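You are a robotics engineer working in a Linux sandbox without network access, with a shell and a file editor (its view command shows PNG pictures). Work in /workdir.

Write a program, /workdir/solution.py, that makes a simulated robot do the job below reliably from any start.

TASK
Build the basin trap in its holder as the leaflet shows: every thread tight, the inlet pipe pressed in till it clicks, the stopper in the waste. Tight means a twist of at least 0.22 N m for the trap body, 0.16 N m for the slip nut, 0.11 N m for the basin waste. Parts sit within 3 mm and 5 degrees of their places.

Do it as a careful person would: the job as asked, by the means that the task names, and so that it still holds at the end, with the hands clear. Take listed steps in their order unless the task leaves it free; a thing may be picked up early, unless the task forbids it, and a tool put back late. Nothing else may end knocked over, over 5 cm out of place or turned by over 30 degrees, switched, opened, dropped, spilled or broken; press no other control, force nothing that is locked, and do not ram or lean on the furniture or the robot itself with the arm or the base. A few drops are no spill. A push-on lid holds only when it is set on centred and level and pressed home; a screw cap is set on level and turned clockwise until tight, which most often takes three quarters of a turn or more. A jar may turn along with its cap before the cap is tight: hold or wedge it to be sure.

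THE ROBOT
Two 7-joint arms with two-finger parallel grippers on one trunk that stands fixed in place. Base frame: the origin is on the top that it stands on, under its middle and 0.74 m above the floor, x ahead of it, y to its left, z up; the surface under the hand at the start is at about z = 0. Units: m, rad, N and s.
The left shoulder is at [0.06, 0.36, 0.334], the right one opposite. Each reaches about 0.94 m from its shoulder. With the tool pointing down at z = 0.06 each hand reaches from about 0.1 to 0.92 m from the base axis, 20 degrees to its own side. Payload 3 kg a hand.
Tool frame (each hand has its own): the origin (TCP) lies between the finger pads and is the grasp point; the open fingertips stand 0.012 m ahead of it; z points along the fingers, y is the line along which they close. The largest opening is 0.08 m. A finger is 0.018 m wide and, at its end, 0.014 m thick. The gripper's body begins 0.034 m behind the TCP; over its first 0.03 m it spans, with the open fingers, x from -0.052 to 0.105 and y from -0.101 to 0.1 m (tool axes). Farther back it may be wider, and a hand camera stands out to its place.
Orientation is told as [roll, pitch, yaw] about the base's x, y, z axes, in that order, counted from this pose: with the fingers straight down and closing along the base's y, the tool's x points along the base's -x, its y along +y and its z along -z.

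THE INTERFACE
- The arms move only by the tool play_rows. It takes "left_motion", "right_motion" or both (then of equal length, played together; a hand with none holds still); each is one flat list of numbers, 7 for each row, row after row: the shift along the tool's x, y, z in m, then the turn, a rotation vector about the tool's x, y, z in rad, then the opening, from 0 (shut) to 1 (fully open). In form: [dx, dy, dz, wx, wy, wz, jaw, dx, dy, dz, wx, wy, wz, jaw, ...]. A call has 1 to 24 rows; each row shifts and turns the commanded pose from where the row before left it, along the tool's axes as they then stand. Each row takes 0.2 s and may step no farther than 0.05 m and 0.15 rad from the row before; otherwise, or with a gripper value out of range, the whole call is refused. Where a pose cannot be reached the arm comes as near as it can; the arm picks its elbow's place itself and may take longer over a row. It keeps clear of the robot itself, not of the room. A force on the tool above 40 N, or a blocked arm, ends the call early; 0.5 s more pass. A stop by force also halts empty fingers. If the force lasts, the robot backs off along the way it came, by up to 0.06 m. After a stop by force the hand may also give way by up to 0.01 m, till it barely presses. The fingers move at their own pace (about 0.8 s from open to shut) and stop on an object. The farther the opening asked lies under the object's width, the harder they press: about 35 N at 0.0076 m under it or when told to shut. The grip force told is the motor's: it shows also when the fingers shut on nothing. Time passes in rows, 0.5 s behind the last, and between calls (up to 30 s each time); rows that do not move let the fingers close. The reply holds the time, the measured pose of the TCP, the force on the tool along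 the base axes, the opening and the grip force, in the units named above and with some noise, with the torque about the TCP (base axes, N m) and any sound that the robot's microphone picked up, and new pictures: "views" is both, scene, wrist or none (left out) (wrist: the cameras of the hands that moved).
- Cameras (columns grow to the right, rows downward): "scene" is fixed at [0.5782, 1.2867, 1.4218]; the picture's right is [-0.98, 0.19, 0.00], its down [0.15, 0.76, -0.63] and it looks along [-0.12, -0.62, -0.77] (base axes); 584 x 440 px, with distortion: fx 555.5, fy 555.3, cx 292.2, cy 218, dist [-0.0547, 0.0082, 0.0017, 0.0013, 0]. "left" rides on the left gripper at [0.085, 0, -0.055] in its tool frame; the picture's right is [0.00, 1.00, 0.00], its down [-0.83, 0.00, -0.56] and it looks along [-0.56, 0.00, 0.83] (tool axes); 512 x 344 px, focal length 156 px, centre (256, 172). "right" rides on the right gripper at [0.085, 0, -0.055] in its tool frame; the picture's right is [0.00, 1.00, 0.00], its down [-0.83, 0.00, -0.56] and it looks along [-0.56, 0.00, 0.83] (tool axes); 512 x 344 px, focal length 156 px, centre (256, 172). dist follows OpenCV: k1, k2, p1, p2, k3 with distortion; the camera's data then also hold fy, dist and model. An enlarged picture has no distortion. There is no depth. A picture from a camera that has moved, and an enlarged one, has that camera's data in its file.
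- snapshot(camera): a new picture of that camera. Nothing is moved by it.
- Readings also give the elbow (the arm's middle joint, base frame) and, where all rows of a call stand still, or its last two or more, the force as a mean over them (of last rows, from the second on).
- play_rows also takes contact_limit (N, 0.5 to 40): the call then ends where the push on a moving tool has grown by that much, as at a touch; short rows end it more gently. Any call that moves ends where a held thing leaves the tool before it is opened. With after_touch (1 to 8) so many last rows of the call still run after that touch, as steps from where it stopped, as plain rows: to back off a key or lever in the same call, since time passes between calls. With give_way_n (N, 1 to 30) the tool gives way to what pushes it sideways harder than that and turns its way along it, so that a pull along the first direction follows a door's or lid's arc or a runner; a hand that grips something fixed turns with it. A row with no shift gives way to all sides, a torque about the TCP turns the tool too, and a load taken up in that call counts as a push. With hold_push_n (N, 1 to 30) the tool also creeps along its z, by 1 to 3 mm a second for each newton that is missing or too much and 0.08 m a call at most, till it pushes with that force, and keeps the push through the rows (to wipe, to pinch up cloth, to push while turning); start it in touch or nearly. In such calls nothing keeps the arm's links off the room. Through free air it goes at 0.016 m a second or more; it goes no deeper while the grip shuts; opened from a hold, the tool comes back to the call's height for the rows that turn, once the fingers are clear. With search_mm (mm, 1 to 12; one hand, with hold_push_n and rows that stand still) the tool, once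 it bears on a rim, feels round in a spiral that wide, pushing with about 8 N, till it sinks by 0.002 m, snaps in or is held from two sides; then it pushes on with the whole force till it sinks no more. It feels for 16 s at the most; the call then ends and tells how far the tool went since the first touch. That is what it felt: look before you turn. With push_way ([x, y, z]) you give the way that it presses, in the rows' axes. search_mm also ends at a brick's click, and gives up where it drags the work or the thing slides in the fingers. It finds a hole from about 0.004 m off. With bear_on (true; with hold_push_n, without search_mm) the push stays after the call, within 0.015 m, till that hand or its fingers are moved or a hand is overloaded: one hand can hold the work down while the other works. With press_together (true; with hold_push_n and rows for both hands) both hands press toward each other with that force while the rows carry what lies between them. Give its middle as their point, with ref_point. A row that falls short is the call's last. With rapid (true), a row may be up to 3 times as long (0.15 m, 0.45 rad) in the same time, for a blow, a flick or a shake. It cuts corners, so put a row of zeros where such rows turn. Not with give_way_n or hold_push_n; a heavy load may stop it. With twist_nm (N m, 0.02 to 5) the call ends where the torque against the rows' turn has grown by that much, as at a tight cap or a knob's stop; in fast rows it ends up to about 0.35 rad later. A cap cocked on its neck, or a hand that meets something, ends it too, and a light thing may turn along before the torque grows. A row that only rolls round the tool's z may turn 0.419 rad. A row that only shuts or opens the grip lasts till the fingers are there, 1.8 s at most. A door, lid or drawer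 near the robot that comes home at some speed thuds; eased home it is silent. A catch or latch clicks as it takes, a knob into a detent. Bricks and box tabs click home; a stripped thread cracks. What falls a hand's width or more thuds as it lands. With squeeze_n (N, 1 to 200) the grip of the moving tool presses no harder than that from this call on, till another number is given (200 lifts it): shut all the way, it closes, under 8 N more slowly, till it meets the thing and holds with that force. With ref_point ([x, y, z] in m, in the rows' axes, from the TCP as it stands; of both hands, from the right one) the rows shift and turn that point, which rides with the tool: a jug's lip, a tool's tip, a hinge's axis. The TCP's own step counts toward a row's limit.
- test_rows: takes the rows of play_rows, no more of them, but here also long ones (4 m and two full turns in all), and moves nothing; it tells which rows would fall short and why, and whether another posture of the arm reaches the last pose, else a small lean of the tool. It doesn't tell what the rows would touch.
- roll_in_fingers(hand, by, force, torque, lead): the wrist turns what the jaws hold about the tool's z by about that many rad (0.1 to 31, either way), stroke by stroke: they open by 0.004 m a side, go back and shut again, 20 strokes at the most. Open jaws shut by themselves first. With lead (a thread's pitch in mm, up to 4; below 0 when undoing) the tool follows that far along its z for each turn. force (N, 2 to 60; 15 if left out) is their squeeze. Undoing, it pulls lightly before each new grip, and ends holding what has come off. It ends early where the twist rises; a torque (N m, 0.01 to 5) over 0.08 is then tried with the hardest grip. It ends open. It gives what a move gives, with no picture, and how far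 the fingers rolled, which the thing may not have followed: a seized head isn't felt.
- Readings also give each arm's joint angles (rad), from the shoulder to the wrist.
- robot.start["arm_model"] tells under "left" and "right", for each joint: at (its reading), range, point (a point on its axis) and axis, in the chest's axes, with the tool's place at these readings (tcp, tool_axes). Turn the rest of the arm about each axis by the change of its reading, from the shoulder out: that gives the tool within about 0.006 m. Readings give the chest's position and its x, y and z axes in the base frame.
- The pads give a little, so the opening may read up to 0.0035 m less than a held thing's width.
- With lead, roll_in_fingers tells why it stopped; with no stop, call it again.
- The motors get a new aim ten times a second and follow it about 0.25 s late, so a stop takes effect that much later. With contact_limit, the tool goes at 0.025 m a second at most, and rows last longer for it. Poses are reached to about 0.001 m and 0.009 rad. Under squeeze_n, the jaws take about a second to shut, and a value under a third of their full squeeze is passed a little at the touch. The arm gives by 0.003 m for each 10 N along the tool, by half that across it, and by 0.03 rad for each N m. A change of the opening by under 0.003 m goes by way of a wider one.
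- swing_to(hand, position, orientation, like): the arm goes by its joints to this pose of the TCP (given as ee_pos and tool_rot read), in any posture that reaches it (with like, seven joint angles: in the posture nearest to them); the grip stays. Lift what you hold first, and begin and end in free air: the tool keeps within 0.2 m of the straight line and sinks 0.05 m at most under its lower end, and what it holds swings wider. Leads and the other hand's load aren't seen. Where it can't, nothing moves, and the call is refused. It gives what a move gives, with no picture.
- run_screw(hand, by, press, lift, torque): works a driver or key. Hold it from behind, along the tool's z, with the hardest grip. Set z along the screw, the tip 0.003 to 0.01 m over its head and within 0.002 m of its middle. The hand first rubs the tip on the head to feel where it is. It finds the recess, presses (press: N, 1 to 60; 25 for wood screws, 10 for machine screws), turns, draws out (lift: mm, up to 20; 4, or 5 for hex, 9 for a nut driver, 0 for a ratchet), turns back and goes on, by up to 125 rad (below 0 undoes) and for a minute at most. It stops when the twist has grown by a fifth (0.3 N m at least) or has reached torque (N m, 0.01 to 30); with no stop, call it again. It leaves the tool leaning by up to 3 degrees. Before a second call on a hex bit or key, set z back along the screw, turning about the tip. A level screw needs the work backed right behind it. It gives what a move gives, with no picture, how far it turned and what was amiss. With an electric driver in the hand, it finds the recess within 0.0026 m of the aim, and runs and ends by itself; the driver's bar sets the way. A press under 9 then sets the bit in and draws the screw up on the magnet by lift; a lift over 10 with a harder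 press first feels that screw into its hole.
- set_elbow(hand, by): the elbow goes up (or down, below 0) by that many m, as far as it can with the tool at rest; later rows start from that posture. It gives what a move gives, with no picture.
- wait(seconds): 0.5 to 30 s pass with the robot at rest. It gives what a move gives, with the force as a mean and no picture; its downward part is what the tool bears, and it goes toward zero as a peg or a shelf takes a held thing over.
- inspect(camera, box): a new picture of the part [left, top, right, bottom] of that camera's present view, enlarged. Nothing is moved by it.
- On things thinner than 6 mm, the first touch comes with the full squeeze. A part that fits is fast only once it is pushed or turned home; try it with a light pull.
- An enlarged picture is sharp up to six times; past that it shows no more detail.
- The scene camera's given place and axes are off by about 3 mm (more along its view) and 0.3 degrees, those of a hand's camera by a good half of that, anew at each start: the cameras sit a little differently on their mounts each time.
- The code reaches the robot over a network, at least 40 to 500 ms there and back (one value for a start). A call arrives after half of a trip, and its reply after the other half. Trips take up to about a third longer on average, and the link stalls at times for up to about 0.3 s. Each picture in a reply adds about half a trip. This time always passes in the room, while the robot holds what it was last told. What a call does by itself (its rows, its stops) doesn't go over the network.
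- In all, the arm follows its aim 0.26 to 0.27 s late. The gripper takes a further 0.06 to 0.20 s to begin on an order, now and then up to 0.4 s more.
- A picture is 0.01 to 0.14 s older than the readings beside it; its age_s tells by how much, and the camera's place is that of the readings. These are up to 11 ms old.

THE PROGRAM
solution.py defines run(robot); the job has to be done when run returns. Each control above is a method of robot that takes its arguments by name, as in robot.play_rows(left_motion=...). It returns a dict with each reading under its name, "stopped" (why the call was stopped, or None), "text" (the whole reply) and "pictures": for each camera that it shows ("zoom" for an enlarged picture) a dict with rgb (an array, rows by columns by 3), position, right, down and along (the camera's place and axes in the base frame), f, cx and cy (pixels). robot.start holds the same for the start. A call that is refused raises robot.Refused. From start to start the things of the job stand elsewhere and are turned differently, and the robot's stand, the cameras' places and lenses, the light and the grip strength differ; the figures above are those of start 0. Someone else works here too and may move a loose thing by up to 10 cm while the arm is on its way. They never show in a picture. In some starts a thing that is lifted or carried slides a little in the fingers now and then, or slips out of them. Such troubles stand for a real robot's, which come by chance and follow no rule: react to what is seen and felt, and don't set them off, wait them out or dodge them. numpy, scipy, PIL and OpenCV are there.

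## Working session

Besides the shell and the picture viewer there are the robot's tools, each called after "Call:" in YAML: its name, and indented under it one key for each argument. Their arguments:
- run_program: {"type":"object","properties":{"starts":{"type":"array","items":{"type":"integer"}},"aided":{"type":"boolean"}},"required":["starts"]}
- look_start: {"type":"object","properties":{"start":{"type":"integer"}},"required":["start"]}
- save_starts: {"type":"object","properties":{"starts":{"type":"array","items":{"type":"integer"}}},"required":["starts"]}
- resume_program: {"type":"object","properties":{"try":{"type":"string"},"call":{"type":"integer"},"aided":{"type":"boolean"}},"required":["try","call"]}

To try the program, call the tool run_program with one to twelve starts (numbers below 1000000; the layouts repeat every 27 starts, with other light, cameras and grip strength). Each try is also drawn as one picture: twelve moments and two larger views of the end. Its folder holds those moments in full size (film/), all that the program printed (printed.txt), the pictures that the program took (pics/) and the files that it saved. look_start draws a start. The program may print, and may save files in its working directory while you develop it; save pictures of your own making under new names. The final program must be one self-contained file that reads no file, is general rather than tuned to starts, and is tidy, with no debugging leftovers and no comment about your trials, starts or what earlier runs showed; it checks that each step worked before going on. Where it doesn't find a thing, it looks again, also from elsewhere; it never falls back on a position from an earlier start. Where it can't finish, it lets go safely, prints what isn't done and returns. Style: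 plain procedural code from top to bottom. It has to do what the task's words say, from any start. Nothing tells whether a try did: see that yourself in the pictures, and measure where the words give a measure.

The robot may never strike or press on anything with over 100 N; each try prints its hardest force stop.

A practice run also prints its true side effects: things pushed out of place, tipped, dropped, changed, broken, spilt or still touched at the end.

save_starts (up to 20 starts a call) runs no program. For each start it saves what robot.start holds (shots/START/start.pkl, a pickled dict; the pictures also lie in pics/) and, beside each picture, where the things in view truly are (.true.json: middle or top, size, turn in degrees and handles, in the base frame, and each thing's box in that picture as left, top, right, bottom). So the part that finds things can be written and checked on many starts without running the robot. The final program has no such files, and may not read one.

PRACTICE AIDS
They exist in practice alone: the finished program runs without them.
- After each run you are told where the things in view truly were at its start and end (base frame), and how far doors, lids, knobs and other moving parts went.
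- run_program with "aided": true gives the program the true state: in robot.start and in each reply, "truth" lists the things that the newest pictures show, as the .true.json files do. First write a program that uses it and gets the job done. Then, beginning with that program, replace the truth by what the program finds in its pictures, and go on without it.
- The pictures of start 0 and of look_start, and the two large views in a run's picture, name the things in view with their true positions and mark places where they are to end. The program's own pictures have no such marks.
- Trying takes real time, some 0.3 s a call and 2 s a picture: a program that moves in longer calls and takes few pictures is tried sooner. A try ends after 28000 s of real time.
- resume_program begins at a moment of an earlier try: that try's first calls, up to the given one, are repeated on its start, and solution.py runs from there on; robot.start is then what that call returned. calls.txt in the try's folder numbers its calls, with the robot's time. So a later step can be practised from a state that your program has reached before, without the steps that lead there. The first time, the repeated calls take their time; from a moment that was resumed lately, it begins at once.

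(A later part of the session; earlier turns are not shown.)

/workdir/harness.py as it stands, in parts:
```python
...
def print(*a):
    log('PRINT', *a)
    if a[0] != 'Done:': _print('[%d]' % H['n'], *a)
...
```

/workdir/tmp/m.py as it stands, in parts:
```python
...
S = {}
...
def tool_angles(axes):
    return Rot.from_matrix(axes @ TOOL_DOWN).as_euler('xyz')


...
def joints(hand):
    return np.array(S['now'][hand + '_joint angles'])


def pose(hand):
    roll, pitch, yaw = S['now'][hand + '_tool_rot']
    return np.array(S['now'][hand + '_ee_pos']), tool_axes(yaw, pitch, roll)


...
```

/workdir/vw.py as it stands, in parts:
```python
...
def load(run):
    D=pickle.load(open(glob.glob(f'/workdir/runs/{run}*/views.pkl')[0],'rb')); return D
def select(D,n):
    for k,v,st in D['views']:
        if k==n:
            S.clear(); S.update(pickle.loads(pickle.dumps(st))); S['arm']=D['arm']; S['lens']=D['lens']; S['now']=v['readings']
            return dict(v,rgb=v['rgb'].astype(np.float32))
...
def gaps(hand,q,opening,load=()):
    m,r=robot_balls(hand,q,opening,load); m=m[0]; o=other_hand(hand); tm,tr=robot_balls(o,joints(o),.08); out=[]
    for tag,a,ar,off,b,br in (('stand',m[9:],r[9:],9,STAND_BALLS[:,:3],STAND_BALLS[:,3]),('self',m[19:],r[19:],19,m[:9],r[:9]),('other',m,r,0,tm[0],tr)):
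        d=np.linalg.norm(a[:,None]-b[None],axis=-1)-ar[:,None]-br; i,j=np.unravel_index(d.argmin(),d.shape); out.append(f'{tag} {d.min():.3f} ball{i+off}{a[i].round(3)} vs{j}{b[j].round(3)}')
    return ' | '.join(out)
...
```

```bash
cd /workdir; grep -n "^==\|STOP\|PRINT\|HEARD\| ring \|fallen\|grasp\|setdown" runs/039_start1/log.txt | cut -c1-260 | grep -v "no arm can" | head -120
```

```text
60:== build_in trap cup
61:   grasp trap cup left cost=1.09 angles [0.     0.     0.5236] q [1.18 0.48 0.   2.32 0.   0.34 1.7 ]
77:== put_on left trap cup
88:62 t=104.7 play_rows l {'contact_limit': 5} x3 d=[-0.1 -0.  12.1] w=0.00 jaw=0.000 -> [ 0.3398 -0.0511  0.0554] op=0.0573 F=[-0.5, -0.5, 0.9] STOP stopped in row 3 (left hand): the force on the tool changed by as much as was asked; the commanded pose now li
90:64 t=107.7 play_rows l {'contact_limit': 5} x2 d=[-0.  -0.   6.3] w=0.00 jaw=0.000 -> [ 0.3395 -0.0511  0.0554] op=0.0573 F=[-1.1, 1.0, 1.8] STOP stopped in row 2 (left hand): the force on the tool changed by as much as was asked; the commanded pose now lie
92:66 t=112.4 play_rows l {'hold_push_n': 8, 'search_mm': 3} x6 d=[0. 0. 0.] w=0.00 jaw=0.000 -> [ 0.3391 -0.0505  0.0461] op=0.0573 F=[-0.6, 0.6, 0.9] STOP stopped in row 6 (left hand): it sank and bears again, or is held from two sides; the commanded pose is
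96:== secure left trap cup
101:PRINT Done: trap cup
102:== build_in hair catcher
103:   grasp hair catcher right cost=2.19 angles [0.     0.     2.3562] q [ 0.67  0.66  0.8   2.24 -0.9   0.6  -0.21]
121:== throw hair catcher 1.3302520626447896 0.05077320295179907
123:== put_on right hair catcher
139:== secure right hair catcher
144:PRINT Done: hair catcher
145:== build_in cup seal
146:   grasp cup seal right cost=3.08 angles [0.     0.     0.3821] q [1.24 0.71 0.   1.88 0.   0.55 0.86]
161:== put_on right cup seal
176:== secure right cup seal
180:   ring [0.5   0.866 0.   ]
191:   ring [0.7071 0.7071 0.    ]
200:   ring [0.7071 0.7071 0.    ]
209:   ring [0.7071 0.7071 0.    ]
218:   ring [0.7071 0.7071 0.    ]
225:PRINT Trying again: the cup seal hangs on the rim
228:== secure right cup seal
231:   ring [0.7071 0.7071 0.    ]
240:   ring [0.7071 0.7071 0.    ]
249:   ring [0.7071 0.7071 0.    ]
258:   ring [0.7071 0.7071 0.    ]
267:   ring [0.7071 0.7071 0.    ]
274:PRINT Trying again: the cup seal hangs on the rim
277:== secure right cup seal
280:   ring [0.7071 0.7071 0.    ]
291:   ring [0.7071 0.7071 0.    ]
300:   ring [0.7071 0.7071 0.    ]
309:   ring [0.7071 0.7071 0.    ]
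318:   ring [0.7071 0.7071 0.    ]
325:PRINT Trying again: the cup seal hangs on the rim
328:== secure right cup seal
331:   ring [0.7071 0.7071 0.    ]
340:   ring [0.7071 0.7071 0.    ]
349:   ring [0.7071 0.7071 0.    ]
358:   ring [0.7071 0.7071 0.    ]
367:   ring [0.7071 0.7071 0.    ]
374:PRINT Trying again: the cup seal hangs on the rim
377:== secure right cup seal
380:   ring [0.7071 0.7071 0.    ]
389:   ring [0.7071 0.7071 0.    ]
398:   ring [0.7071 0.7071 0.    ]
407:   ring [0.7071 0.7071 0.    ]
418:   ring [0.7071 0.7071 0.    ]
426:PRINT Trying again: the cup seal hangs on the rim
429:== secure right cup seal
433:   ring [0.7071 0.7071 0.    ]
444:   ring None
445:PRINT Done: cup seal
446:== build_in trap body
447:   grasp trap body right cost=1.40 angles [ 0.      0.     -2.0944] q [ 1.13  1.    0.    1.19  0.    0.96 -3.05]
469:== throw trap body 1.3334901080610218 0.056471094598858296
477:PRINT Trying again: thrown trap body
493:   fallen trap body q=0.58 mid [0.3883 0.1606 0.0277] axis [ 0.07  0.99 -0.07] TRUE {'centre': [0.374, 0.162, 0.026], 'size': [0.086, 0.059, 0.074], 'yaw': 175.0, 'tilt': 94, 'foot_top_z': [-0.012, 0.064]}
497:   fallen trap body q=0.52 mid [0.2597 0.0982 0.0284] axis [ 0.99 -0.06 -0.15] TRUE {'centre': [0.374, 0.162, 0.026], 'size': [0.086, 0.059, 0.074], 'yaw': 175.0, 'tilt': 94, 'foot_top_z': [-0.012, 0.064]}
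500:   fallen trap body q=0.51 mid [0.2747 0.2237 0.0419] axis [ 0.99 -0.07 -0.13] TRUE {'centre': [0.374, 0.162, 0.026], 'size': [0.086, 0.059, 0.074], 'yaw': 175.0, 'tilt': 94, 'foot_top_z': [-0.012, 0.064]}
501:   grasp trap body right cost=5.37 angles [ 0.     -0.5    -1.6456] q [ 0.93  1.01  0.22  1.27 -0.38  1.37 -3.37]
513:   fallen trap body q=0.65 mid [0.3881 0.1613 0.0282] axis [ 0.09  0.99 -0.07] TRUE {'centre': [0.374, 0.162, 0.026], 'size': [0.086, 0.059, 0.074], 'yaw': 175.0, 'tilt': 94, 'foot_top_z': [-0.012, 0.064]}
524:   setdown [0.42  0.285 0.   ] tilt=0.00 cost=1.04 angles [ 0.      0.8521 -3.1416]
538:425 t=779.8 play_rows r {'contact_limit': 6} x1 d=[-6.7 -0.4  4.3] w=-0.00 jaw=0.000 -> [0.4121 0.285  0.0799] op=0.0500 F=[0.1, 0.1, 1.7] STOP stopped in row 1 (right hand): the force on the tool changed by as much as was asked; the commanded pose now lie
542:   grasp trap body right cost=1.18 angles [ 0.     0.    -2.618] q [ 1.06  0.92  0.    1.34  0.    0.89 -2.61]
550:   fallen trap body q=0.52 mid [0.3984 0.2867 0.0292] axis [ 0.06  1.   -0.06] TRUE {'centre': [0.387, 0.296, 0.037], 'size': [0.086, 0.059, 0.074], 'yaw': 81.0, 'tilt': 0, 'foot_top_z': [0.0, 0.074]}
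558:   fallen trap body q=0.86 mid [0.3849 0.2828 0.0359] axis [-0. -0.  1.] TRUE {'centre': [0.387, 0.296, 0.037], 'size': [0.086, 0.059, 0.074], 'yaw': 81.0, 'tilt': 0, 'foot_top_z': [0.0, 0.074]}
560:   grasp trap body right cost=1.08 angles [ 0.      0.     -2.8798] q [ 1.1   0.86  0.    1.45  0.    0.83 -2.3 ]
568:   fallen trap body q=0.82 mid [0.3851 0.2828 0.0374] axis [0. 0. 1.] TRUE {'centre': [0.387, 0.296, 0.037], 'size': [0.086, 0.059, 0.074], 'yaw': 81.0, 'tilt': 0, 'foot_top_z': [0.0, 0.074]}
576:== put_on right trap body
599:== secure right trap body
606:467 t=924.0 roll_in_fingers r {'by': 6.283, 'force': 25, 'torque': 0.31, 'lead': 2.4}  -> [ 0.3396 -0.0501  0.1304] op=0.0581 F=[0.0, -0.9, -0.9] STOP the twist at the wrist rose to the torque asked for  rolled 4.747
615:PRINT Done: trap body
616:== build_in dip pipe
617:   grasp dip pipe right cost=0.95 angles [0.     0.     3.1416] q [ 0.15 -0.05 -0.    2.88 -0.    0.31 -2.99]
630:== put_on right dip pipe
645:== secure right dip pipe
650:PRINT Done: dip pipe
651:== build_in neck seal
652:   grasp neck seal right cost=2.52 angles [0.     0.     2.9057] q [ 1.21  0.57  0.    2.17  0.    0.4  -1.7 ]
664:== throw neck seal 1.4574396411808004 0.0736241764862036
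673:PRINT Trying again: thrown neck seal
684:   fallen neck seal q=0.93 mid [0.4291 0.2568 0.0024] axis [0.04 0.03 1.  ] TRUE {'centre': [0.428, 0.258, 0.003], 'size': [0.039, 0.039, 0.006], 'yaw': -11.0, 'tilt': 180, 'foot_top_z': [0.0, 0.006]}
685:   grasp neck seal left cost=0.87 angles [ 0.      0.     -1.8326] q [ 0.27  0.37  0.    2.71  0.    0.05 -1.56]
699:   fallen neck seal q=0.99 mid [0.428  0.2581 0.0031] axis [-0.  0.  1.] TRUE {'centre': [0.428, 0.258, 0.003], 'size': [0.039, 0.039, 0.006], 'yaw': -11.0, 'tilt': 180, 'foot_top_z': [0.0, 0.006]}
706:== put_on left neck seal
724:== secure left neck seal
728:   ring [ 0.7071 -0.7071  0.    ]
739:   ring None
740:PRINT Done: neck seal
741:== build_in slip nut
742:   grasp slip nut left cost=0.72 angles [0.     0.     0.2618] q [0.63 0.55 0.   2.28 0.   0.32 0.89]
756:   grasp slip nut left cost=0.80 angles [ 0.      0.     -0.7854] q [ 0.49  0.5   0.    2.38  0.    0.26 -0.3 ]
768:== put_on left slip nut
781:== secure left slip nut
789:603 t=1218.4 roll_in_fingers l {'by': 8.247, 'force': 25, 'torque': 0.23, 'lead': 2.4}  -> [ 0.3406 -0.0499  0.1331] op=0.0745 F=[-0.2, 0.3, -0.1] STOP the twist at the wrist rose to the torque asked for  rolled 5.376
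798:PRINT Done: slip nut
799:== build_in inlet pipe
800:   grasp inlet pipe right cost=0.86 angles [0. 0. 0.] q [0.23 0.36 0.   2.55 0.   0.24 0.23]
815:== throw inlet pipe 1.1934225841718802 0.054295173622735414
822:PRINT Trying again: thrown inlet pipe
832:   fallen inlet pipe q=0.86 mid [ 0.4044 -0.2813  0.02  ] axis [ 0.86 -0.34  0.37] TRUE {'centre': [0.404, -0.281, 0.02], 'size': [0.05, 0.05, 0.048], 'yaw': 53.0, 'tilt': 69, 'foot_top_z': [-0.021, 0.062]}
833:   grasp inlet pipe right cost=3.39 angles [ 0.      0.6    -0.3798] q [0.02 0.42 0.08 2.42 0.31 0.86 0.21]
841:   fallen inlet pipe q=0.76 mid [ 0.4055 -0.2811  0.0204] axis [ 0.87 -0.34  0.36] TRUE {'centre': [0.404, -0.281, 0.02], 'size': [0.05, 0.05, 0.048], 'yaw': 53.0, 'tilt': 69, 'foot_top_z': [-0.021, 0.062]}
849:   setdown [ 0.39  -0.285  0.   ] tilt=0.00 cost=0.77 angles [ 0.0011 -0.5767  3.1413]
863:   grasp inlet pipe right cost=1.10 angles [ 0.      0.     -0.7854] q [ 0.23  0.21 -0.    2.88 -0.    0.06  1.01]
873:   fallen inlet pipe q=0.88 mid [ 0.3897 -0.284   0.0246] axis [ 0. -0.  1.] TRUE {'centre': [0.389, -0.284, 0.024], 'size': [0.05, 0.05, 0.048], 'yaw': -127.0, 'tilt': 0, 'foot_top_z': [0.0, 0.048]}
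880:== put_on right inlet pipe
891:678 t=1348.2 play_rows r {'hold_push_n': 10} x10 d=[0. 0. 0.] w=0.00 jaw=0.000 -> [ 0.339  -0.0496  0.1737] op=0.0492 F=[0.8, -0.2, 9.2]  HEARD snap 
893:== secure right inlet pipe
898:PRINT Done: inlet pipe
899:== build_in waste washer
900:   grasp waste washer right cost=0.71 angles [0.    0.    3.051] q [ 1.17  0.46  0.    2.4   0.    0.28 -1.89]
913:== put_on right waste washer
927:== secure right waste washer
931:   ring None
932:PRINT Done: waste washer
```

```bash
cd /workdir && sed -n '933,1030p' runs/039_start1/log.txt | cut -c1-250 | grep -v "no arm can"; sed -n '161,200p;429,444p' runs/039_start1/log.txt | cut -c1-200
```

```text
== build_in basin waste
   grasp basin waste left cost=1.32 angles [0.     0.     2.0944] q [ 0.65  0.71  0.76  2.2  -0.94  0.59 -2.07]
707 t=1395.5 swing_to r   -> [ 0.4869 -0.2266  0.2516] op=0.0520 F=[0.0, -0.5, 0.1]   
708 t=1398.0 swing_to r   -> [ 0.521  -0.467   0.2829] op=0.0520 F=[0.4, 0.1, -0.1]   
709 t=1399.8 swing_to r   -> [ 0.4183 -0.7042  0.3138] op=0.0520 F=[-0.6, -0.4, -0.3]   
710 t=1401.4 swing_to r   -> [ 0.1977 -0.8579  0.3466] op=0.0520 F=[-0.6, 0.0, 0.8]   
711 t=1402.6 wait l {'seconds': 0.5}  -> [0.4569 0.3999 0.398 ] op=0.0745 F=[0.6, 0.0, 0.2]   
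712 t=1405.3 swing_to l   -> [0.4443 0.1396 0.3886] op=0.0745 F=[0.4, 0.3, -0.7]   
713 t=1407.6 swing_to l   -> [ 0.2504 -0.0878  0.3712] op=0.0745 F=[0.1, 0.0, -0.1]   
714 t=1409.3 swing_to l   -> [ 0.2125 -0.1404  0.2086] op=0.0745 F=[-0.1, 0.4, 0.2]   
715 t=1410.9 swing_to l   -> [ 0.1027 -0.1644  0.0865] op=0.0745 F=[-0.8, -0.1, 0.5]   
716 t=1412.1 wait l {'seconds': 0.5}  -> [ 0.1029 -0.1643  0.0867] op=0.0745 F=[0.3, -0.2, -0.2]   
717 t=1414.1 play_rows l  x2 d=[0. 0. 0.] w=0.00 jaw=0.080 -> [ 0.1029 -0.1643  0.0866] op=0.0796 F=[-0.4, 0.1, -0.5]   
718 t=-1.0 inspect l {'box': [186, 125, 321, 215]}  pic#101   
   fit basin waste q=0.65 foot [ 0.1001 -0.1652  0.    ] moved [ 0.5 -0.2  0. ] tilt=0.000 err_mm=[0.1 0.8 0. ] 
719 t=1416.5 play_rows l {'contact_limit': 6} x2 d=[-0.7  2.9 30.6] w=0.00 jaw=0.080 -> [ 0.0988 -0.1659  0.0566] op=0.0796 F=[0.0, 0.4, 0.2]   
720 t=1417.7 play_rows l {'contact_limit': 6} x1 d=[ 0.  -1.4 13.6] w=-0.00 jaw=0.080 -> [ 0.1002 -0.1652  0.0446] op=0.0796 F=[-0.4, -0.2, -0.6]   
721 t=1418.8 play_rows l {'contact_limit': 6} x1 d=[-0.1  0.1  8.6] w=-0.00 jaw=0.080 -> [ 0.1003 -0.165   0.0359] op=0.0796 F=[0.6, 0.2, 0.4]   
722 t=1421.2 play_rows l {'squeeze_n': 30} x2 d=[0. 0. 0.] w=0.00 jaw=0.000 -> [ 0.1002 -0.1649  0.036 ] op=0.0579 F=[-0.1, -0.5, 0.2]   
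723 t=1422.5 play_rows l  x3 d=[ -0.3  -0.4 -60.6] w=0.00 jaw=0.000 -> [ 0.1003 -0.1647  0.0958] op=0.0579 F=[-0.4, 0.0, -0.9]   
== throw basin waste 1.2856563691391074 0.05709860756150377
724 t=1425.0 swing_to r   -> [ 0.045  -0.8761  0.3462] op=0.0520 F=[0.0, 0.0, -0.3]   
725 t=1426.3 swing_to r   -> [-0.1082 -0.8491  0.3462] op=0.0520 F=[0.2, 0.1, -0.7]   
726 t=1427.5 wait l {'seconds': 0.5}  -> [ 0.1001 -0.1651  0.096 ] op=0.0579 F=[0.0, 0.5, -1.7]   
727 t=1431.2 swing_to l   -> [ 0.1241 -0.1451  0.1908] op=0.0579 F=[1.2, -0.1, -1.5]   
728 t=1432.5 swing_to l   -> [ 0.1024 -0.0953  0.2595] op=0.0579 F=[0.0, 0.1, -2.0]   
729 t=1433.9 swing_to l   -> [ 0.1505 -0.1012  0.2948] op=0.0579 F=[0.3, 0.4, -2.1]   
730 t=1435.7 swing_to l   -> [ 0.1967 -0.1646  0.3073] op=0.0578 F=[0.5, 0.2, -1.7]   
731 t=1437.5 swing_to l   -> [ 0.2336 -0.1923  0.2134] op=0.0578 F=[-0.1, 0.3, -1.3]   
732 t=1439.4 swing_to l   -> [ 0.2194 -0.1743  0.087 ] op=0.0578 F=[-0.1, 0.0, -0.9]   
733 t=1440.6 wait l {'seconds': 0.5}  -> [ 0.2195 -0.1745  0.0872] op=0.0578 F=[-0.3, -0.5, -1.9]   
734 t=1442.0 play_rows l  x2 d=[0. 0. 0.] w=0.00 jaw=0.080 -> [ 0.2196 -0.1745  0.0872] op=0.0796 F=[-0.4, 0.8, -0.5]   
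735 t=1443.7 wait l {'seconds': 1}  -> [ 0.2195 -0.1745  0.0872] op=0.0796 F=[-0.1, -0.2, 0.5]   
PRINT Trying again: thrown basin waste
736 t=1444.8 play_rows l  x2 d=[0. 0. 0.] w=0.00 jaw=0.080 -> [ 0.2196 -0.1745  0.0872] op=0.0796 F=[-0.1, -0.3, 0.3]   
737 t=1447.8 swing_to r   -> [ 0.1467 -0.8691  0.3458] op=0.0520 F=[0.0, -0.2, -0.6]   
738 t=1449.5 swing_to r   -> [ 0.3815 -0.7643  0.3452] op=0.0520 F=[-0.8, -0.3, 0.1]   
739 t=1451.9 swing_to r   -> [ 0.5364 -0.5624  0.3461] op=0.0520 F=[0.3, 0.0, 0.4]   
740 t=1453.8 swing_to r   -> [ 0.5741 -0.3086  0.346 ] op=0.0520 F=[0.3, 0.0, 0.7]   
741 t=1454.9 wait l {'seconds': 0.5}  -> [ 0.2193 -0.1744  0.087 ] op=0.0796 F=[0.4, 0.4, 0.1]   
742 t=1457.5 swing_to l   -> [ 0.2492 -0.1972  0.15  ] op=0.0796 F=[-0.7, 0.2, 1.4]   
743 t=1459.8 swing_to l   -> [ 0.2916 -0.161   0.2423] op=0.0796 F=[0.2, -0.9, -0.6]   
744 t=1461.7 swing_to l   -> [ 0.1949 -0.1497  0.3304] op=0.0796 F=[1.4, -0.2, 0.4]   
745 t=1462.9 wait l {'seconds': 0.5}  -> [ 0.1953 -0.1498  0.3301] op=0.0796 F=[-0.2, 0.6, 0.7]   
746 t=-1.0 snapshot l   pic#102   
747 t=-1.0 inspect l {'box': [142, 16, 366, 166]}  pic#103   
748 t=-1.0 inspect l {'box': [79, 130, 164, 187]}  pic#104   
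   likely basin waste 0.24/16 0.25/15 0.22/12 0.25/179 0.23/3 0.19/12 0.18/72 0.19/72 cpu 3.6
   fallen basin waste q=0.25 mid [0.2789 0.21   0.024 ] axis [-0.02  0.01 -1.  ] TRUE {'centre': [0.207, -0.162, 0.025], 'size': [0.058, 0.058, 0.037], 'yaw': 77.0, 'tilt': 73, 'foot_top_z': [-0.017, 0.067]}
749 t=-1.0 inspect l {'box': [117, 109, 202, 166]}  pic#105   
   likely basin waste 0.27/73 0.24/14 0.26/17 0.29/176 0.30/72 0.24/15 0.27/72 0.28/73 cpu 3.8
   fallen basin waste q=0.30 mid [0.2688 0.098  0.0364] axis [0.01 0.95 0.31] TRUE {'centre': [0.207, -0.162, 0.025], 'size': [0.058, 0.058, 0.037], 'yaw': 77.0, 'tilt': 73, 'foot_top_z': [-0.017, 0.067]}
750 t=-1.0 inspect l {'box': [94, 119, 180, 176]}  pic#106   
   likely basin waste 0.31/72 0.25/72 0.28/15 0.28/69 0.27/72 0.27/73 0.24/72 0.29/14 cpu 3.7
   fallen basin waste q=0.31 mid [0.2743 0.157  0.0413] axis [0.03 0.95 0.31] TRUE {'centre': [0.207, -0.162, 0.025], 'size': [0.058, 0.058, 0.037], 'yaw': 77.0, 'tilt': 73, 'foot_top_z': [-0.017, 0.067]}
751 t=-1.0 inspect l {'box': [91, 0, 221, 87]}  pic#107   
   likely basin waste 0.04/72 0.03/73 0.27/73 0.25/71 0.26/73 0.06/74 0.19/72 0.14/73 cpu 6.2
   fallen basin waste q=0.26 mid [ 0.376  -0.0591  0.0301] axis [-0.93 -0.24  0.29] TRUE {'centre': [0.207, -0.162, 0.025], 'size': [0.058, 0.058, 0.037], 'yaw': 77.0, 'tilt': 73, 'foot_top_z': [-0.017, 0.067]}
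752 t=-1.0 inspect l {'box': [96, 31, 206, 104]}  pic#108   
   likely basin waste 0.22/14 0.17/72 0.22/72 0.00/73 0.22/72 0.20/14 0.22/14 0.22/73 cpu 4.0
   fallen basin waste q=0.00 mid [ 0.3548 -0.0196  0.0379] axis [0.67 0.67 0.3 ] TRUE {'centre': [0.207, -0.162, 0.025], 'size': [0.058, 0.058, 0.037], 'yaw': 77.0, 'tilt': 73, 'foot_top_z': [-0.017, 0.067]}
753 t=-1.0 inspect l {'box': [125, 62, 218, 125]}  pic#109   
   likely basin waste 0.22/73 0.41/73 0.23/74 0.37/73 0.46/76 0.25/73 0.25/73 0.13/70 cpu 6.1
   fallen basin waste q=0.46 mid [ 0.3157 -0.0224  0.0253] axis [ 0.86 -0.45  0.24] TRUE {'centre': [0.207, -0.162, 0.025], 'size': [0.058, 0.058, 0.037], 'yaw': 77.0, 'tilt': 73, 'foot_top_z': [-0.017, 0.067]}
754 t=-1.0 inspect l {'box': [149, 62, 243, 125]}  pic#110   
   likely basin waste 0.21/76 0.32/73 0.24/72 0.29/72 0.30/73 0.22/74 0.24/74 0.19/73 cpu 6.8
   fallen basin waste q=0.32 mid [ 0.3034 -0.0622  0.0261] axis [0.93 0.23 0.29] TRUE {'centre': [0.207, -0.162, 0.025], 'size': [0.058, 0.058, 0.037], 'yaw': 77.0, 'tilt': 73, 'foot_top_z': [-0.017, 0.067]}
755 t=-1.0 inspect l {'box': [149, 30, 259, 104]}  pic#111   
   likely basin waste 0.35/73 0.28/72 0.44/77 0.26/73 0.26/70 0.29/74 0.24/75 0.28/73 cpu 6.7
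   fallen basin waste q=0.44 mid [ 0.3096 -0.0984  0.0422] axis [-0.    0.97  0.23] TRUE {'centre': [0.207, -0.162, 0.025], 'size': [0.058, 0.058, 0.037], 'yaw': 77.0, 'tilt': 73, 'foot_top_z': [-0.017, 0.067]}
756 t=-1.0 inspect l {'box': [120, 0, 250, 87]}  pic#112   
   likely basin waste 0.62/77 0.64/72 0.34/73 0.26/74 0.30/179 0.26/71 0.33/73 0.31/72 cpu 6.5
   fallen basin waste q=0.62 mid [ 0.3501 -0.0964  0.0325] axis [0.   0.98 0.22] TRUE {'centre': [0.207, -0.162, 0.025], 'size': [0.058, 0.058, 0.037], 'yaw': 77.0, 'tilt': 73, 'foot_top_z': [-0.017, 0.067]}
   grasp basin waste right cost=34.96 angles [ 0.      1.     -1.0475] q [-0.41  0.64  0.76  2.53  1.    0.66  0.38]
757 t=1533.8 swing_to l   -> [ 0.3843 -0.0013  0.36  ] op=0.0796 F=[-0.6, 0.1, 0.0]   
758 t=1535.5 swing_to l   -> [0.4725 0.2003 0.3824] op=0.0796 F=[-0.8, -0.4, -0.6]   
759 t=1537.1 swing_to l   -> [0.4568 0.4    0.3977] op=0.0796 F=[0.2, -0.2, -0.1]   
760 t=1538.3 wait r {'seconds': 0.5}  -> [ 0.5745 -0.3094  0.3459] op=0.0520 F=[0.4, 0.9, 0.8]   
761 t=1540.1 swing_to r   -> [ 0.4851 -0.2151  0.1739] op=0.0520 F=[-0.2, 0.0, 1.0]   
762 t=1542.6 swing_to r   -> [ 0.3702 -0.1305  0.1043] op=0.0520 F=[-0.8, 0.3, -0.2]   
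763 t=1543.8 wait r {'seconds': 0.5}  -> [ 0.3702 -0.1306  0.1044] op=0.0520 F=[0.2, -0.5, 0.3]   
764 t=1545.3 play_rows r  x2 d=[0. 0. 0.] w=0.00 jaw=0.080 -> [ 0.3702 -0.1306  0.1043] op=0.0798 F=[-0.4, -0.4, -0.2]   
765 t=-1.0 inspect r {'box': [187, 157, 319, 246]}  pic#113   
   fit basin waste q=0.60 foot [ 0.3424 -0.1128  0.0283] moved [-0.6 -2.  -0.1] tilt=0.995 err_mm=[135.4  49.2  45.3] 
   likely basin waste 0.31/74 0.32/13 0.29/15 0.32/179 0.24/14 0.27/14 0.23/1 0.39/75 cpu 5.5
   fallen basin waste q=0.60 mid [ 0.3424 -0.0944  0.0302] axis [0.   0.99 0.1 ] TRUE {'centre': [0.207, -0.162, 0.025], 'size': [0.058, 0.058, 0.037], 'yaw': 77.0, 'tilt': 73, 'foot_top_z': [-0.017, 0.067]}
766 t=1555.0 play_rows r {'contact_limit': 6} x3 d=[-26.8  -6.2  59.1] w=-0.00 jaw=0.080 -> [ 0.3482 -0.1045  0.0515] op=0.0798 F=[0.5, -0.8, -0.8]   
767 t=1556.3 play_rows r {'contact_limit': 6} x1 d=[-6.6 -0.2 13.7] w=0.00 jaw=0.080 -> [ 0.3435 -0.0963  0.0388] op=0.0798 F=[-0.4, -0.1, 0.7]   
768 t=1557.3 play_rows r {'contact_limit': 6} x1 d=[-4.4 -0.2  5. ] w=0.00 jaw=0.080 -> [ 0.3422 -0.0947  0.0318] op=0.0798 F=[-0.5, -0.1, -0.1]   
769 t=1561.2 play_rows r {'squeeze_n': 30} x2 d=[0. 0. 0.] w=0.00 jaw=0.000 -> [ 0.3442 -0.0968  0.0333] op=0.0003 F=[2.1, -3.0, 7.5]   
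770 t=1562.7 play_rows r  x2 d=[0. 0. 0.] w=0.00 jaw=0.080 -> [ 0.3333 -0.1044  0.0347] op=0.0284 F=[0.8, 0.8, 0.5] STOP stopped in row 1 (right hand): the force on the tool passed its limit at 64 N (the readings are from after the stop); the command
771 t=1564.0 play_rows r  x3 d=[ 39.2  12.7 -67.8] w=0.00 jaw=0.080 -> [ 0.359  -0.1278  0.1031] op=0.0801 F=[-0.4, -0.6, -1.1]   
772 t=1579.8 play_rows r  x2 d=[0. 0. 0.] w=0.00 jaw=0.080 -> [ 0.3588 -0.1279  0.103 ] op=0.0801 F=[-0.3, 0.0, 0.2]   
773 t=1595.0 play_rows r  x2 d=[0. 0. 0.] w=0.00 jaw=0.080 -> [ 0.3588 -0.1279  0.103 ] op=0.0801 F=[-0.9, 0.5, -0.2]   
774 t=1609.7 play_rows r  x2 d=[0. 0. 0.] w=0.00 jaw=0.080 -> [ 0.3588 -0.1279  0.103 ] op=0.0801 F=[0.0, -0.1, 0.2]   
== put_on right cup seal
115 t=189.8 swing_to r   -> [0.3634 0.0965 0.1217] op=0.0269 F=[0.6, 0.2, 0.1]   
116 t=192.1 swing_to r   -> [ 0.3965 -0.0536  0.1443] op=0.0269 F=[0.3, 0.0, 0.4]   
117 t=193.3 swing_to r   -> [ 0.3404 -0.0485  0.1173] op=0.0269 F=[0.2, -0.6, 0.3]   
118 t=194.4 wait r {'seconds': 0.5}  -> [ 0.3401 -0.0486  0.1169] op=0.0269 F=[0.5, -0.1, 0.2]   
119 t=-1.0 inspect r {'box': [182, 161, 323, 256]}  pic#25   
   fit cup seal q=0.58 foot [ 0.3405 -0.0491  0.1067] moved [0.2 0.2 0.9] tilt=0.012 err_mm=[ 0.5 -1.1  0.7] 
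   likely cup seal 0.56/1 0.47/2 0.59/3 0.41/6 0.40/8 0.37/11 0.40/15 0.36/19 cpu 1.8
   fit hair catcher q=0.93 foot [ 0.339  -0.0511  0.0238] moved [ 0.   0.2 -0.1] tilt=0.003 err_mm=[ 0.  -0.1  0.8] 
120 t=198.7 play_rows r {'contact_limit': 6} x1 d=[-0.4 -2.3  7.8] w=0.00 jaw=0.000 -> [ 0.3396 -0.0507  0.1096] op=0.0269 F=[-0.1, 0.5, -0.4]   
121 t=199.9 play_rows r {'contact_limit': 6} x1 d=[ 0.9 -0.5 13.5] w=0.00 jaw=0.000 -> [ 0.3381 -0.0518  0.0953] op=0.0269 F=[-0.2, 0.7, -0.3]   
122 t=200.9 play_rows r {'contact_limit': 6} x1 d=[0.5 1.4 6.2] w=0.00 jaw=0.000 -> [ 0.3383 -0.0504  0.0891] op=0.0269 F=[-0.8, 0.9, 0.3]   
123 t=202.0 play_rows r  x2 d=[-0.2  0.1  0. ] w=0.00 jaw=0.000 -> [ 0.3384 -0.0504  0.089 ] op=0.0269 F=[0.2, -0.6, 0.6]   
124 t=203.5 play_rows r  x2 d=[0. 0. 0.] w=0.00 jaw=0.062 -> [ 0.3384 -0.0504  0.089 ] op=0.0618 F=[-0.5, 0.3, -0.4]   
125 t=204.8 play_rows r  x2 d=[0. 0. 0.] w=0.00 jaw=0.069 -> [ 0.3384 -0.0504  0.089 ] op=0.0690 F=[-0.9, -0.4, 0.6]   
== secure right cup seal
126 t=205.7 play_rows r  x1 d=[ -0.1   0.  -11.9] w=0.00 jaw=0.069 -> [ 0.3387 -0.0502  0.1022] op=0.0690 F=[0.2, 0.4, -0.6]   
127 t=206.6 play_rows r  x1 d=[ -1.   -0.3 -13.7] w=0.00 jaw=0.069 -> [ 0.3399 -0.0508  0.1163] op=0.0690 F=[0.2, 0.9, 0.0]   
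128 t=-1.0 inspect r {'box': [197, 138, 308, 212]}  pic#26   
   ring [0.5   0.866 0.   ]
129 t=213.7 play_rows r {'squeeze_n': 10} x2 d=[0. 0. 0.] w=0.00 jaw=0.000 -> [ 0.3399 -0.0506  0.1159] op=0.0000 F=[0.2, -0.6, -0.6]   
130 t=216.8 play_rows r  x10 d=[21.4 18.3 15. ] w=1.31 jaw=0.000 -> [ 0.3538 -0.0239  0.1012] op=0.0000 F=[-0.1, -0.2, 0.0]   
131 t=217.9 play_rows r {'contact_limit': 6} x1 d=[ 0.1  0.9 11.2] w=0.03 jaw=0.000 -> [ 0.354  -0.0243  0.0981] op=0.0000 F=[-0.4, 0.4, -0.1]   
132 t=219.8 play_rows r {'hold_push_n': 2} x6 d=[0. 0. 0.] w=0.00 jaw=0.000 -> [ 0.354  -0.0245  0.0936] op=0.0000 F=[1.0, -0.4, 0.8]   
133 t=222.6 play_rows r {'hold_push_n': 2} x10 d=[ 7. -0.  0.] w=0.00 jaw=0.000 -> [ 0.3572 -0.0187  0.0872] op=0.0000 F=[-0.3, 0.1, -1.0]   
134 t=223.5 play_rows r  x1 d=[  0.   -0.  -13.7] w=0.00 jaw=0.000 -> [ 0.3572 -0.0189  0.09  ] op=0.0000 F=[-0.7, 0.6, -0.1]   
135 t=225.1 play_rows r  x2 d=[0. 0. 0.] w=0.00 jaw=0.060 -> [ 0.3572 -0.0189  0.0899] op=0.0600 F=[-0.4, -0.2, 0.3]   
136 t=226.0 play_rows r  x1 d=[  0.  -0. -11.] w=0.00 jaw=0.060 -> [ 0.3572 -0.0189  0.0899] op=0.0600 F=[0.7, 0.9, -0.2]   
137 t=227.1 play_rows r  x2 d=[-36.9  -0.5 -26. ] w=-0.00 jaw=0.060 -> [ 0.3371 -0.0496  0.1167] op=0.0600 F=[0.1, 1.1, -0.2]   
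138 t=-1.0 inspect r {'box': [199, 137, 313, 213]}  pic#27   
   ring [0.7071 0.7071 0.    ]
139 t=233.6 play_rows r {'squeeze_n': 10} x2 d=[0. 0. 0.] w=0.00 jaw=0.000 -> [ 0.3375 -0.0494  0.116 ] op=0.0001 F=[0.8, 0.4, -0.7]   
140 t=234.5 play_rows r  x3 d=[29.9  8.1 15.1] w=0.28 jaw=0.000 -> [ 0.3377 -0.0485  0.1161] op=0.0001 F=[-0.9, -0.5, -0.2]   
141 t=235.4 play_rows r {'contact_limit': 6} x2 d=[28.9  9.  13.1] w=0.28 jaw=0.000 -> [ 0.3376 -0.049   0.1161] op=0.0001 F=[-0.9, 0.7, -0.5]   
142 t=237.3 play_rows r {'hold_push_n': 2} x6 d=[0. 0. 0.] w=0.00 jaw=0.000 -> [ 0.3372 -0.0488  0.1124] op=0.0001 F=[0.4, 0.8, -0.5]   
143 t=240.0 play_rows r {'hold_push_n': 2} x10 d=[7. 0. 0.] w=0.00 jaw=0.000 -> [ 0.341  -0.0434  0.1063] op=0.0001 F=[0.7, -0.1, -0.2]   
144 t=241.7 play_rows r  x2 d=[0. 0. 0.] w=0.00 jaw=0.060 -> [ 0.3414 -0.0426  0.1063] op=0.0604 F=[-0.4, 1.1, 0.0]   
145 t=242.6 play_rows r  x1 d=[-8.5  2.1 -9.6] w=-0.00 jaw=0.060 -> [ 0.3387 -0.0515  0.1143] op=0.0604 F=[-0.1, 0.1, 0.0]   
146 t=-1.0 inspect r {'box': [196, 137, 311, 214]}  pic#28   
   ring [0.7071 0.7071 0.    ]
== secure right cup seal
344 t=615.1 play_rows r  x1 d=[ 0.  -0.  -8.8] w=0.00 jaw=0.069 -> [ 0.3486 -0.035   0.0921] op=0.0692 F=[-0.4, -0.1, 0.5]   
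345 t=616.0 play_rows r  x2 d=[-18.6  -0.2 -23.8] w=-0.00 jaw=0.069 -> [ 0.3486 -0.035   0.0921] op=0.0692 F=[-0.7, 0.6, 0.6]   
346 t=-1.0 inspect r {'box': [197, 172, 308, 247]}  pic#51   
   ring [0.7071 0.7071 0.    ]
347 t=623.0 play_rows r {'squeeze_n': 10} x2 d=[0. 0. 0.] w=0.00 jaw=0.000 -> [ 0.3485 -0.0351  0.0921] op=0.0000 F=[0.9, 0.6, 0.6]   
348 t=623.9 play_rows r  x2 d=[11.9  7.1 -8.8] w=0.26 jaw=0.000 -> [ 0.3485 -0.0351  0.0921] op=0.0000 F=[0.8, 0.7, 0.0]   
349 t=624.8 play_rows r {'contact_limit': 6} x2 d=[11.9  7.1  9.1] w=0.26 jaw=0.000 -> [ 0.3485 -0.0351  0.0921] op=0.0000 F=[0.3, -0.1, 0.1]   
350 t=626.6 play_rows r {'hold_push_n': 2} x6 d=[0. 0. 0.] w=0.00 jaw=0.000 -> [ 0.3483 -0.0349  0.0888] op=0.0000 F=[-0.1, -0.8, -0.8]   
351 t=629.2 play_rows r {'hold_push_n': 2} x10 d=[7. 0. 0.] w=0.00 jaw=0.000 -> [ 0.3521 -0.0302  0.0874] op=0.0000 F=[-0.5, -0.8, 2.8]   
352 t=630.1 play_rows r  x1 d=[  0.    0.  -13.5] w=0.00 jaw=0.000 -> [ 0.3522 -0.0304  0.0875] op=0.0000 F=[0.4, -0.2, 0.7]   
353 t=631.8 play_rows r  x2 d=[0. 0. 0.] w=0.00 jaw=0.060 -> [ 0.3521 -0.0304  0.0875] op=0.0593 F=[0.1, 0.6, -0.4]   
354 t=632.6 play_rows r  x1 d=[  0.   -0.  -13.4] w=0.00 jaw=0.060 -> [ 0.3521 -0.0304  0.0875] op=0.0593 F=[0.1, 0.2, 0.0]   
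355 t=633.5 play_rows r  x2 d=[-24.4  -1.  -28.4] w=-0.00 jaw=0.060 -> [ 0.3521 -0.0304  0.0875] op=0.0593 F=[0.1, -0.5, 0.2]   
356 t=-1.0 inspect r {'box': [198, 182, 306, 255]}  pic#52   
   ring None
```

```bash
cd /workdir && python3 vw.py 039_start1
```

```text
[20, 23, 27, 34, 37, 41, 50, 56, 59, 70, 81, 91, 101, 109, 119, 128, 138, 146, 154, 162, 172, 180, 188, 196, 204, 214, 224, 232, 240, 248, 258, 266, 274, 282, 290, 300, 308, 316, 324, 334, 346, 356, 370, 395, 396, 397, 398, 407, 413, 422, 433, 438, 439, 444, 450, 454, 456, 471, 477, 486, 496, 501, 522, 523, 534, 543, 556, 566, 572, 577, 582, 591, 608, 616, 634, 635, 640, 646, 651, 664, 673, 681, 687, 696, 706, 718, 747, 748, 749, 750, 751, 752, 753, 754, 755, 756, 765]
```

```bash
cd /workdir && ls runs/039_start1 | head -30; sed -n '128,142p' runs/039_start1/calls.txt | cut -c1-400; cat > tmp/s.py <<'EOF'
exec(open('/workdir/vw.py').read().split("if __name__")[0])
D=load('039_start1')
for n in (128,138,146,346,356):
    v=select(D,n); print(n,joints('right'),joints('left'),pose('left')[0], tool_angles(pose('right')[1])); print(gaps('right',joints('right'),.06))
print(S['arm']['right']['range'].T)
EOF
python3 tmp/s.py; python3 vw.py 039_start1 128,138,146,346,356,370 3
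```

```text
calls.txt
film
film.png
log.txt
pics
printed.txt
solution.py
state_101_build_in_cup_seal.pkl
state_114_put_on_cup_seal.pkl
state_125_secure_cup_seal.pkl
state_170_after_cup_seal.pkl
state_170_secure_cup_seal.pkl
state_212_after_cup_seal.pkl
state_212_secure_cup_seal.pkl
state_256_after_cup_seal.pkl
state_256_secure_cup_seal.pkl
state_298_after_cup_seal.pkl
state_298_secure_cup_seal.pkl
state_343_after_cup_seal.pkl
state_343_secure_cup_seal.pkl
state_356_build_in_trap_body.pkl
state_383_after_trap_body.pkl
state_41_build_in_trap_cup.pkl
state_449_put_on_trap_body.pkl
state_462_secure_trap_body.pkl
state_471_build_in_dip_pipe.pkl
state_482_put_on_dip_pipe.pkl
state_494_secure_dip_pipe.pkl
state_496_build_in_neck_seal.pkl
state_515_after_neck_seal.pkl
128 206.7 s inspect
129 213.7 s play_rows
130 216.8 s play_rows
131 217.9 s play_rows
132 219.8 s play_rows
133 222.6 s play_rows
134 223.5 s play_rows
135 225.1 s play_rows
136 226.0 s play_rows
137 227.1 s play_rows
138 227.3 s inspect
139 233.6 s play_rows
140 234.5 s play_rows
141 235.4 s play_rows
142 237.3 s play_rows
128 [ 0.878  0.065 -0.042  2.674  0.014  0.407  1.607] [-1.623 -0.103 -0.073  2.155 -0.007  1.089 -0.792] [-0.0055  0.8725  0.3455] [-0.004  0.004 -0.785]
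stand 0.182 ball46[0.276 0.012 0.178] vs23[0.068 0.014 0.1  ] | self 0.215 ball19[ 0.226 -0.065  0.323] vs5[ 0.006 -0.315  0.334] | other 0.321 ball19[ 0.226 -0.065  0.323] vs5[0.13  0.364 0.334]
138 [ 2.44   0.951 -1.457  2.564  1.286  1.004  2.065] [-1.621 -0.103 -0.073  2.155 -0.007  1.089 -0.792] [-0.0055  0.8725  0.3454] [-0.002  0.003 -2.071]
stand 0.016 ball14[ 0.009 -0.049  0.477] vs32[-0.077  0.     0.45 ] | self 0.178 ball20[ 0.249 -0.05   0.324] vs3[ 0.105 -0.307  0.334] | other 0.232 ball18[0.199 0.035 0.356] vs5[0.13  0.364 0.334]
146 [ 2.431  0.962 -1.45   2.562  1.297  1.011  2.065] [-1.621 -0.103 -0.073  2.155 -0.007  1.089 -0.792] [-0.0055  0.8725  0.3455] [-0.002  0.002 -2.079]
stand 0.015 ball14[ 0.009 -0.047  0.473] vs32[-0.077  0.     0.45 ] | self 0.179 ball20[ 0.251 -0.05   0.321] vs3[ 0.106 -0.307  0.334] | other 0.232 ball18[0.201 0.036 0.353] vs5[0.13  0.364 0.334]
346 [ 2.34   0.986 -1.354  2.494  1.342  0.993  2.075] [-1.621 -0.103 -0.075  2.155 -0.009  1.089 -0.792] [-0.0054  0.8725  0.3455] [-0.002  0.    -2.094]
stand 0.012 ball11[-0.101 -0.095  0.449] vs32[-0.077  0.     0.45 ] | self 0.202 ball20[ 0.261 -0.034  0.299] vs3[ 0.11  -0.311  0.334] | other 0.218 ball18[0.212 0.052 0.332] vs5[0.13  0.364 0.334]
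356 [ 2.321  1.007 -1.339  2.471  1.356  1.002  2.073] [-1.621 -0.103 -0.075  2.155 -0.009  1.089 -0.792] [-0.0054  0.8725  0.3455] [-0.002  0.    -2.094]
stand 0.007 ball11[-0.099 -0.09   0.442] vs32[-0.077  0.     0.45 ] | self 0.209 ball20[ 0.264 -0.028  0.295] vs3[ 0.111 -0.312  0.334] | other 0.214 ball18[0.215 0.058 0.327] vs5[0.13  0.364 0.334]
[[-2.8623 -1.7279 -2.8623  0.1047 -2.8623 -0.576  -3.6477]
 [ 2.8623  1.7279  2.8623  3.0369  2.8623  3.1241  2.0769]]
```

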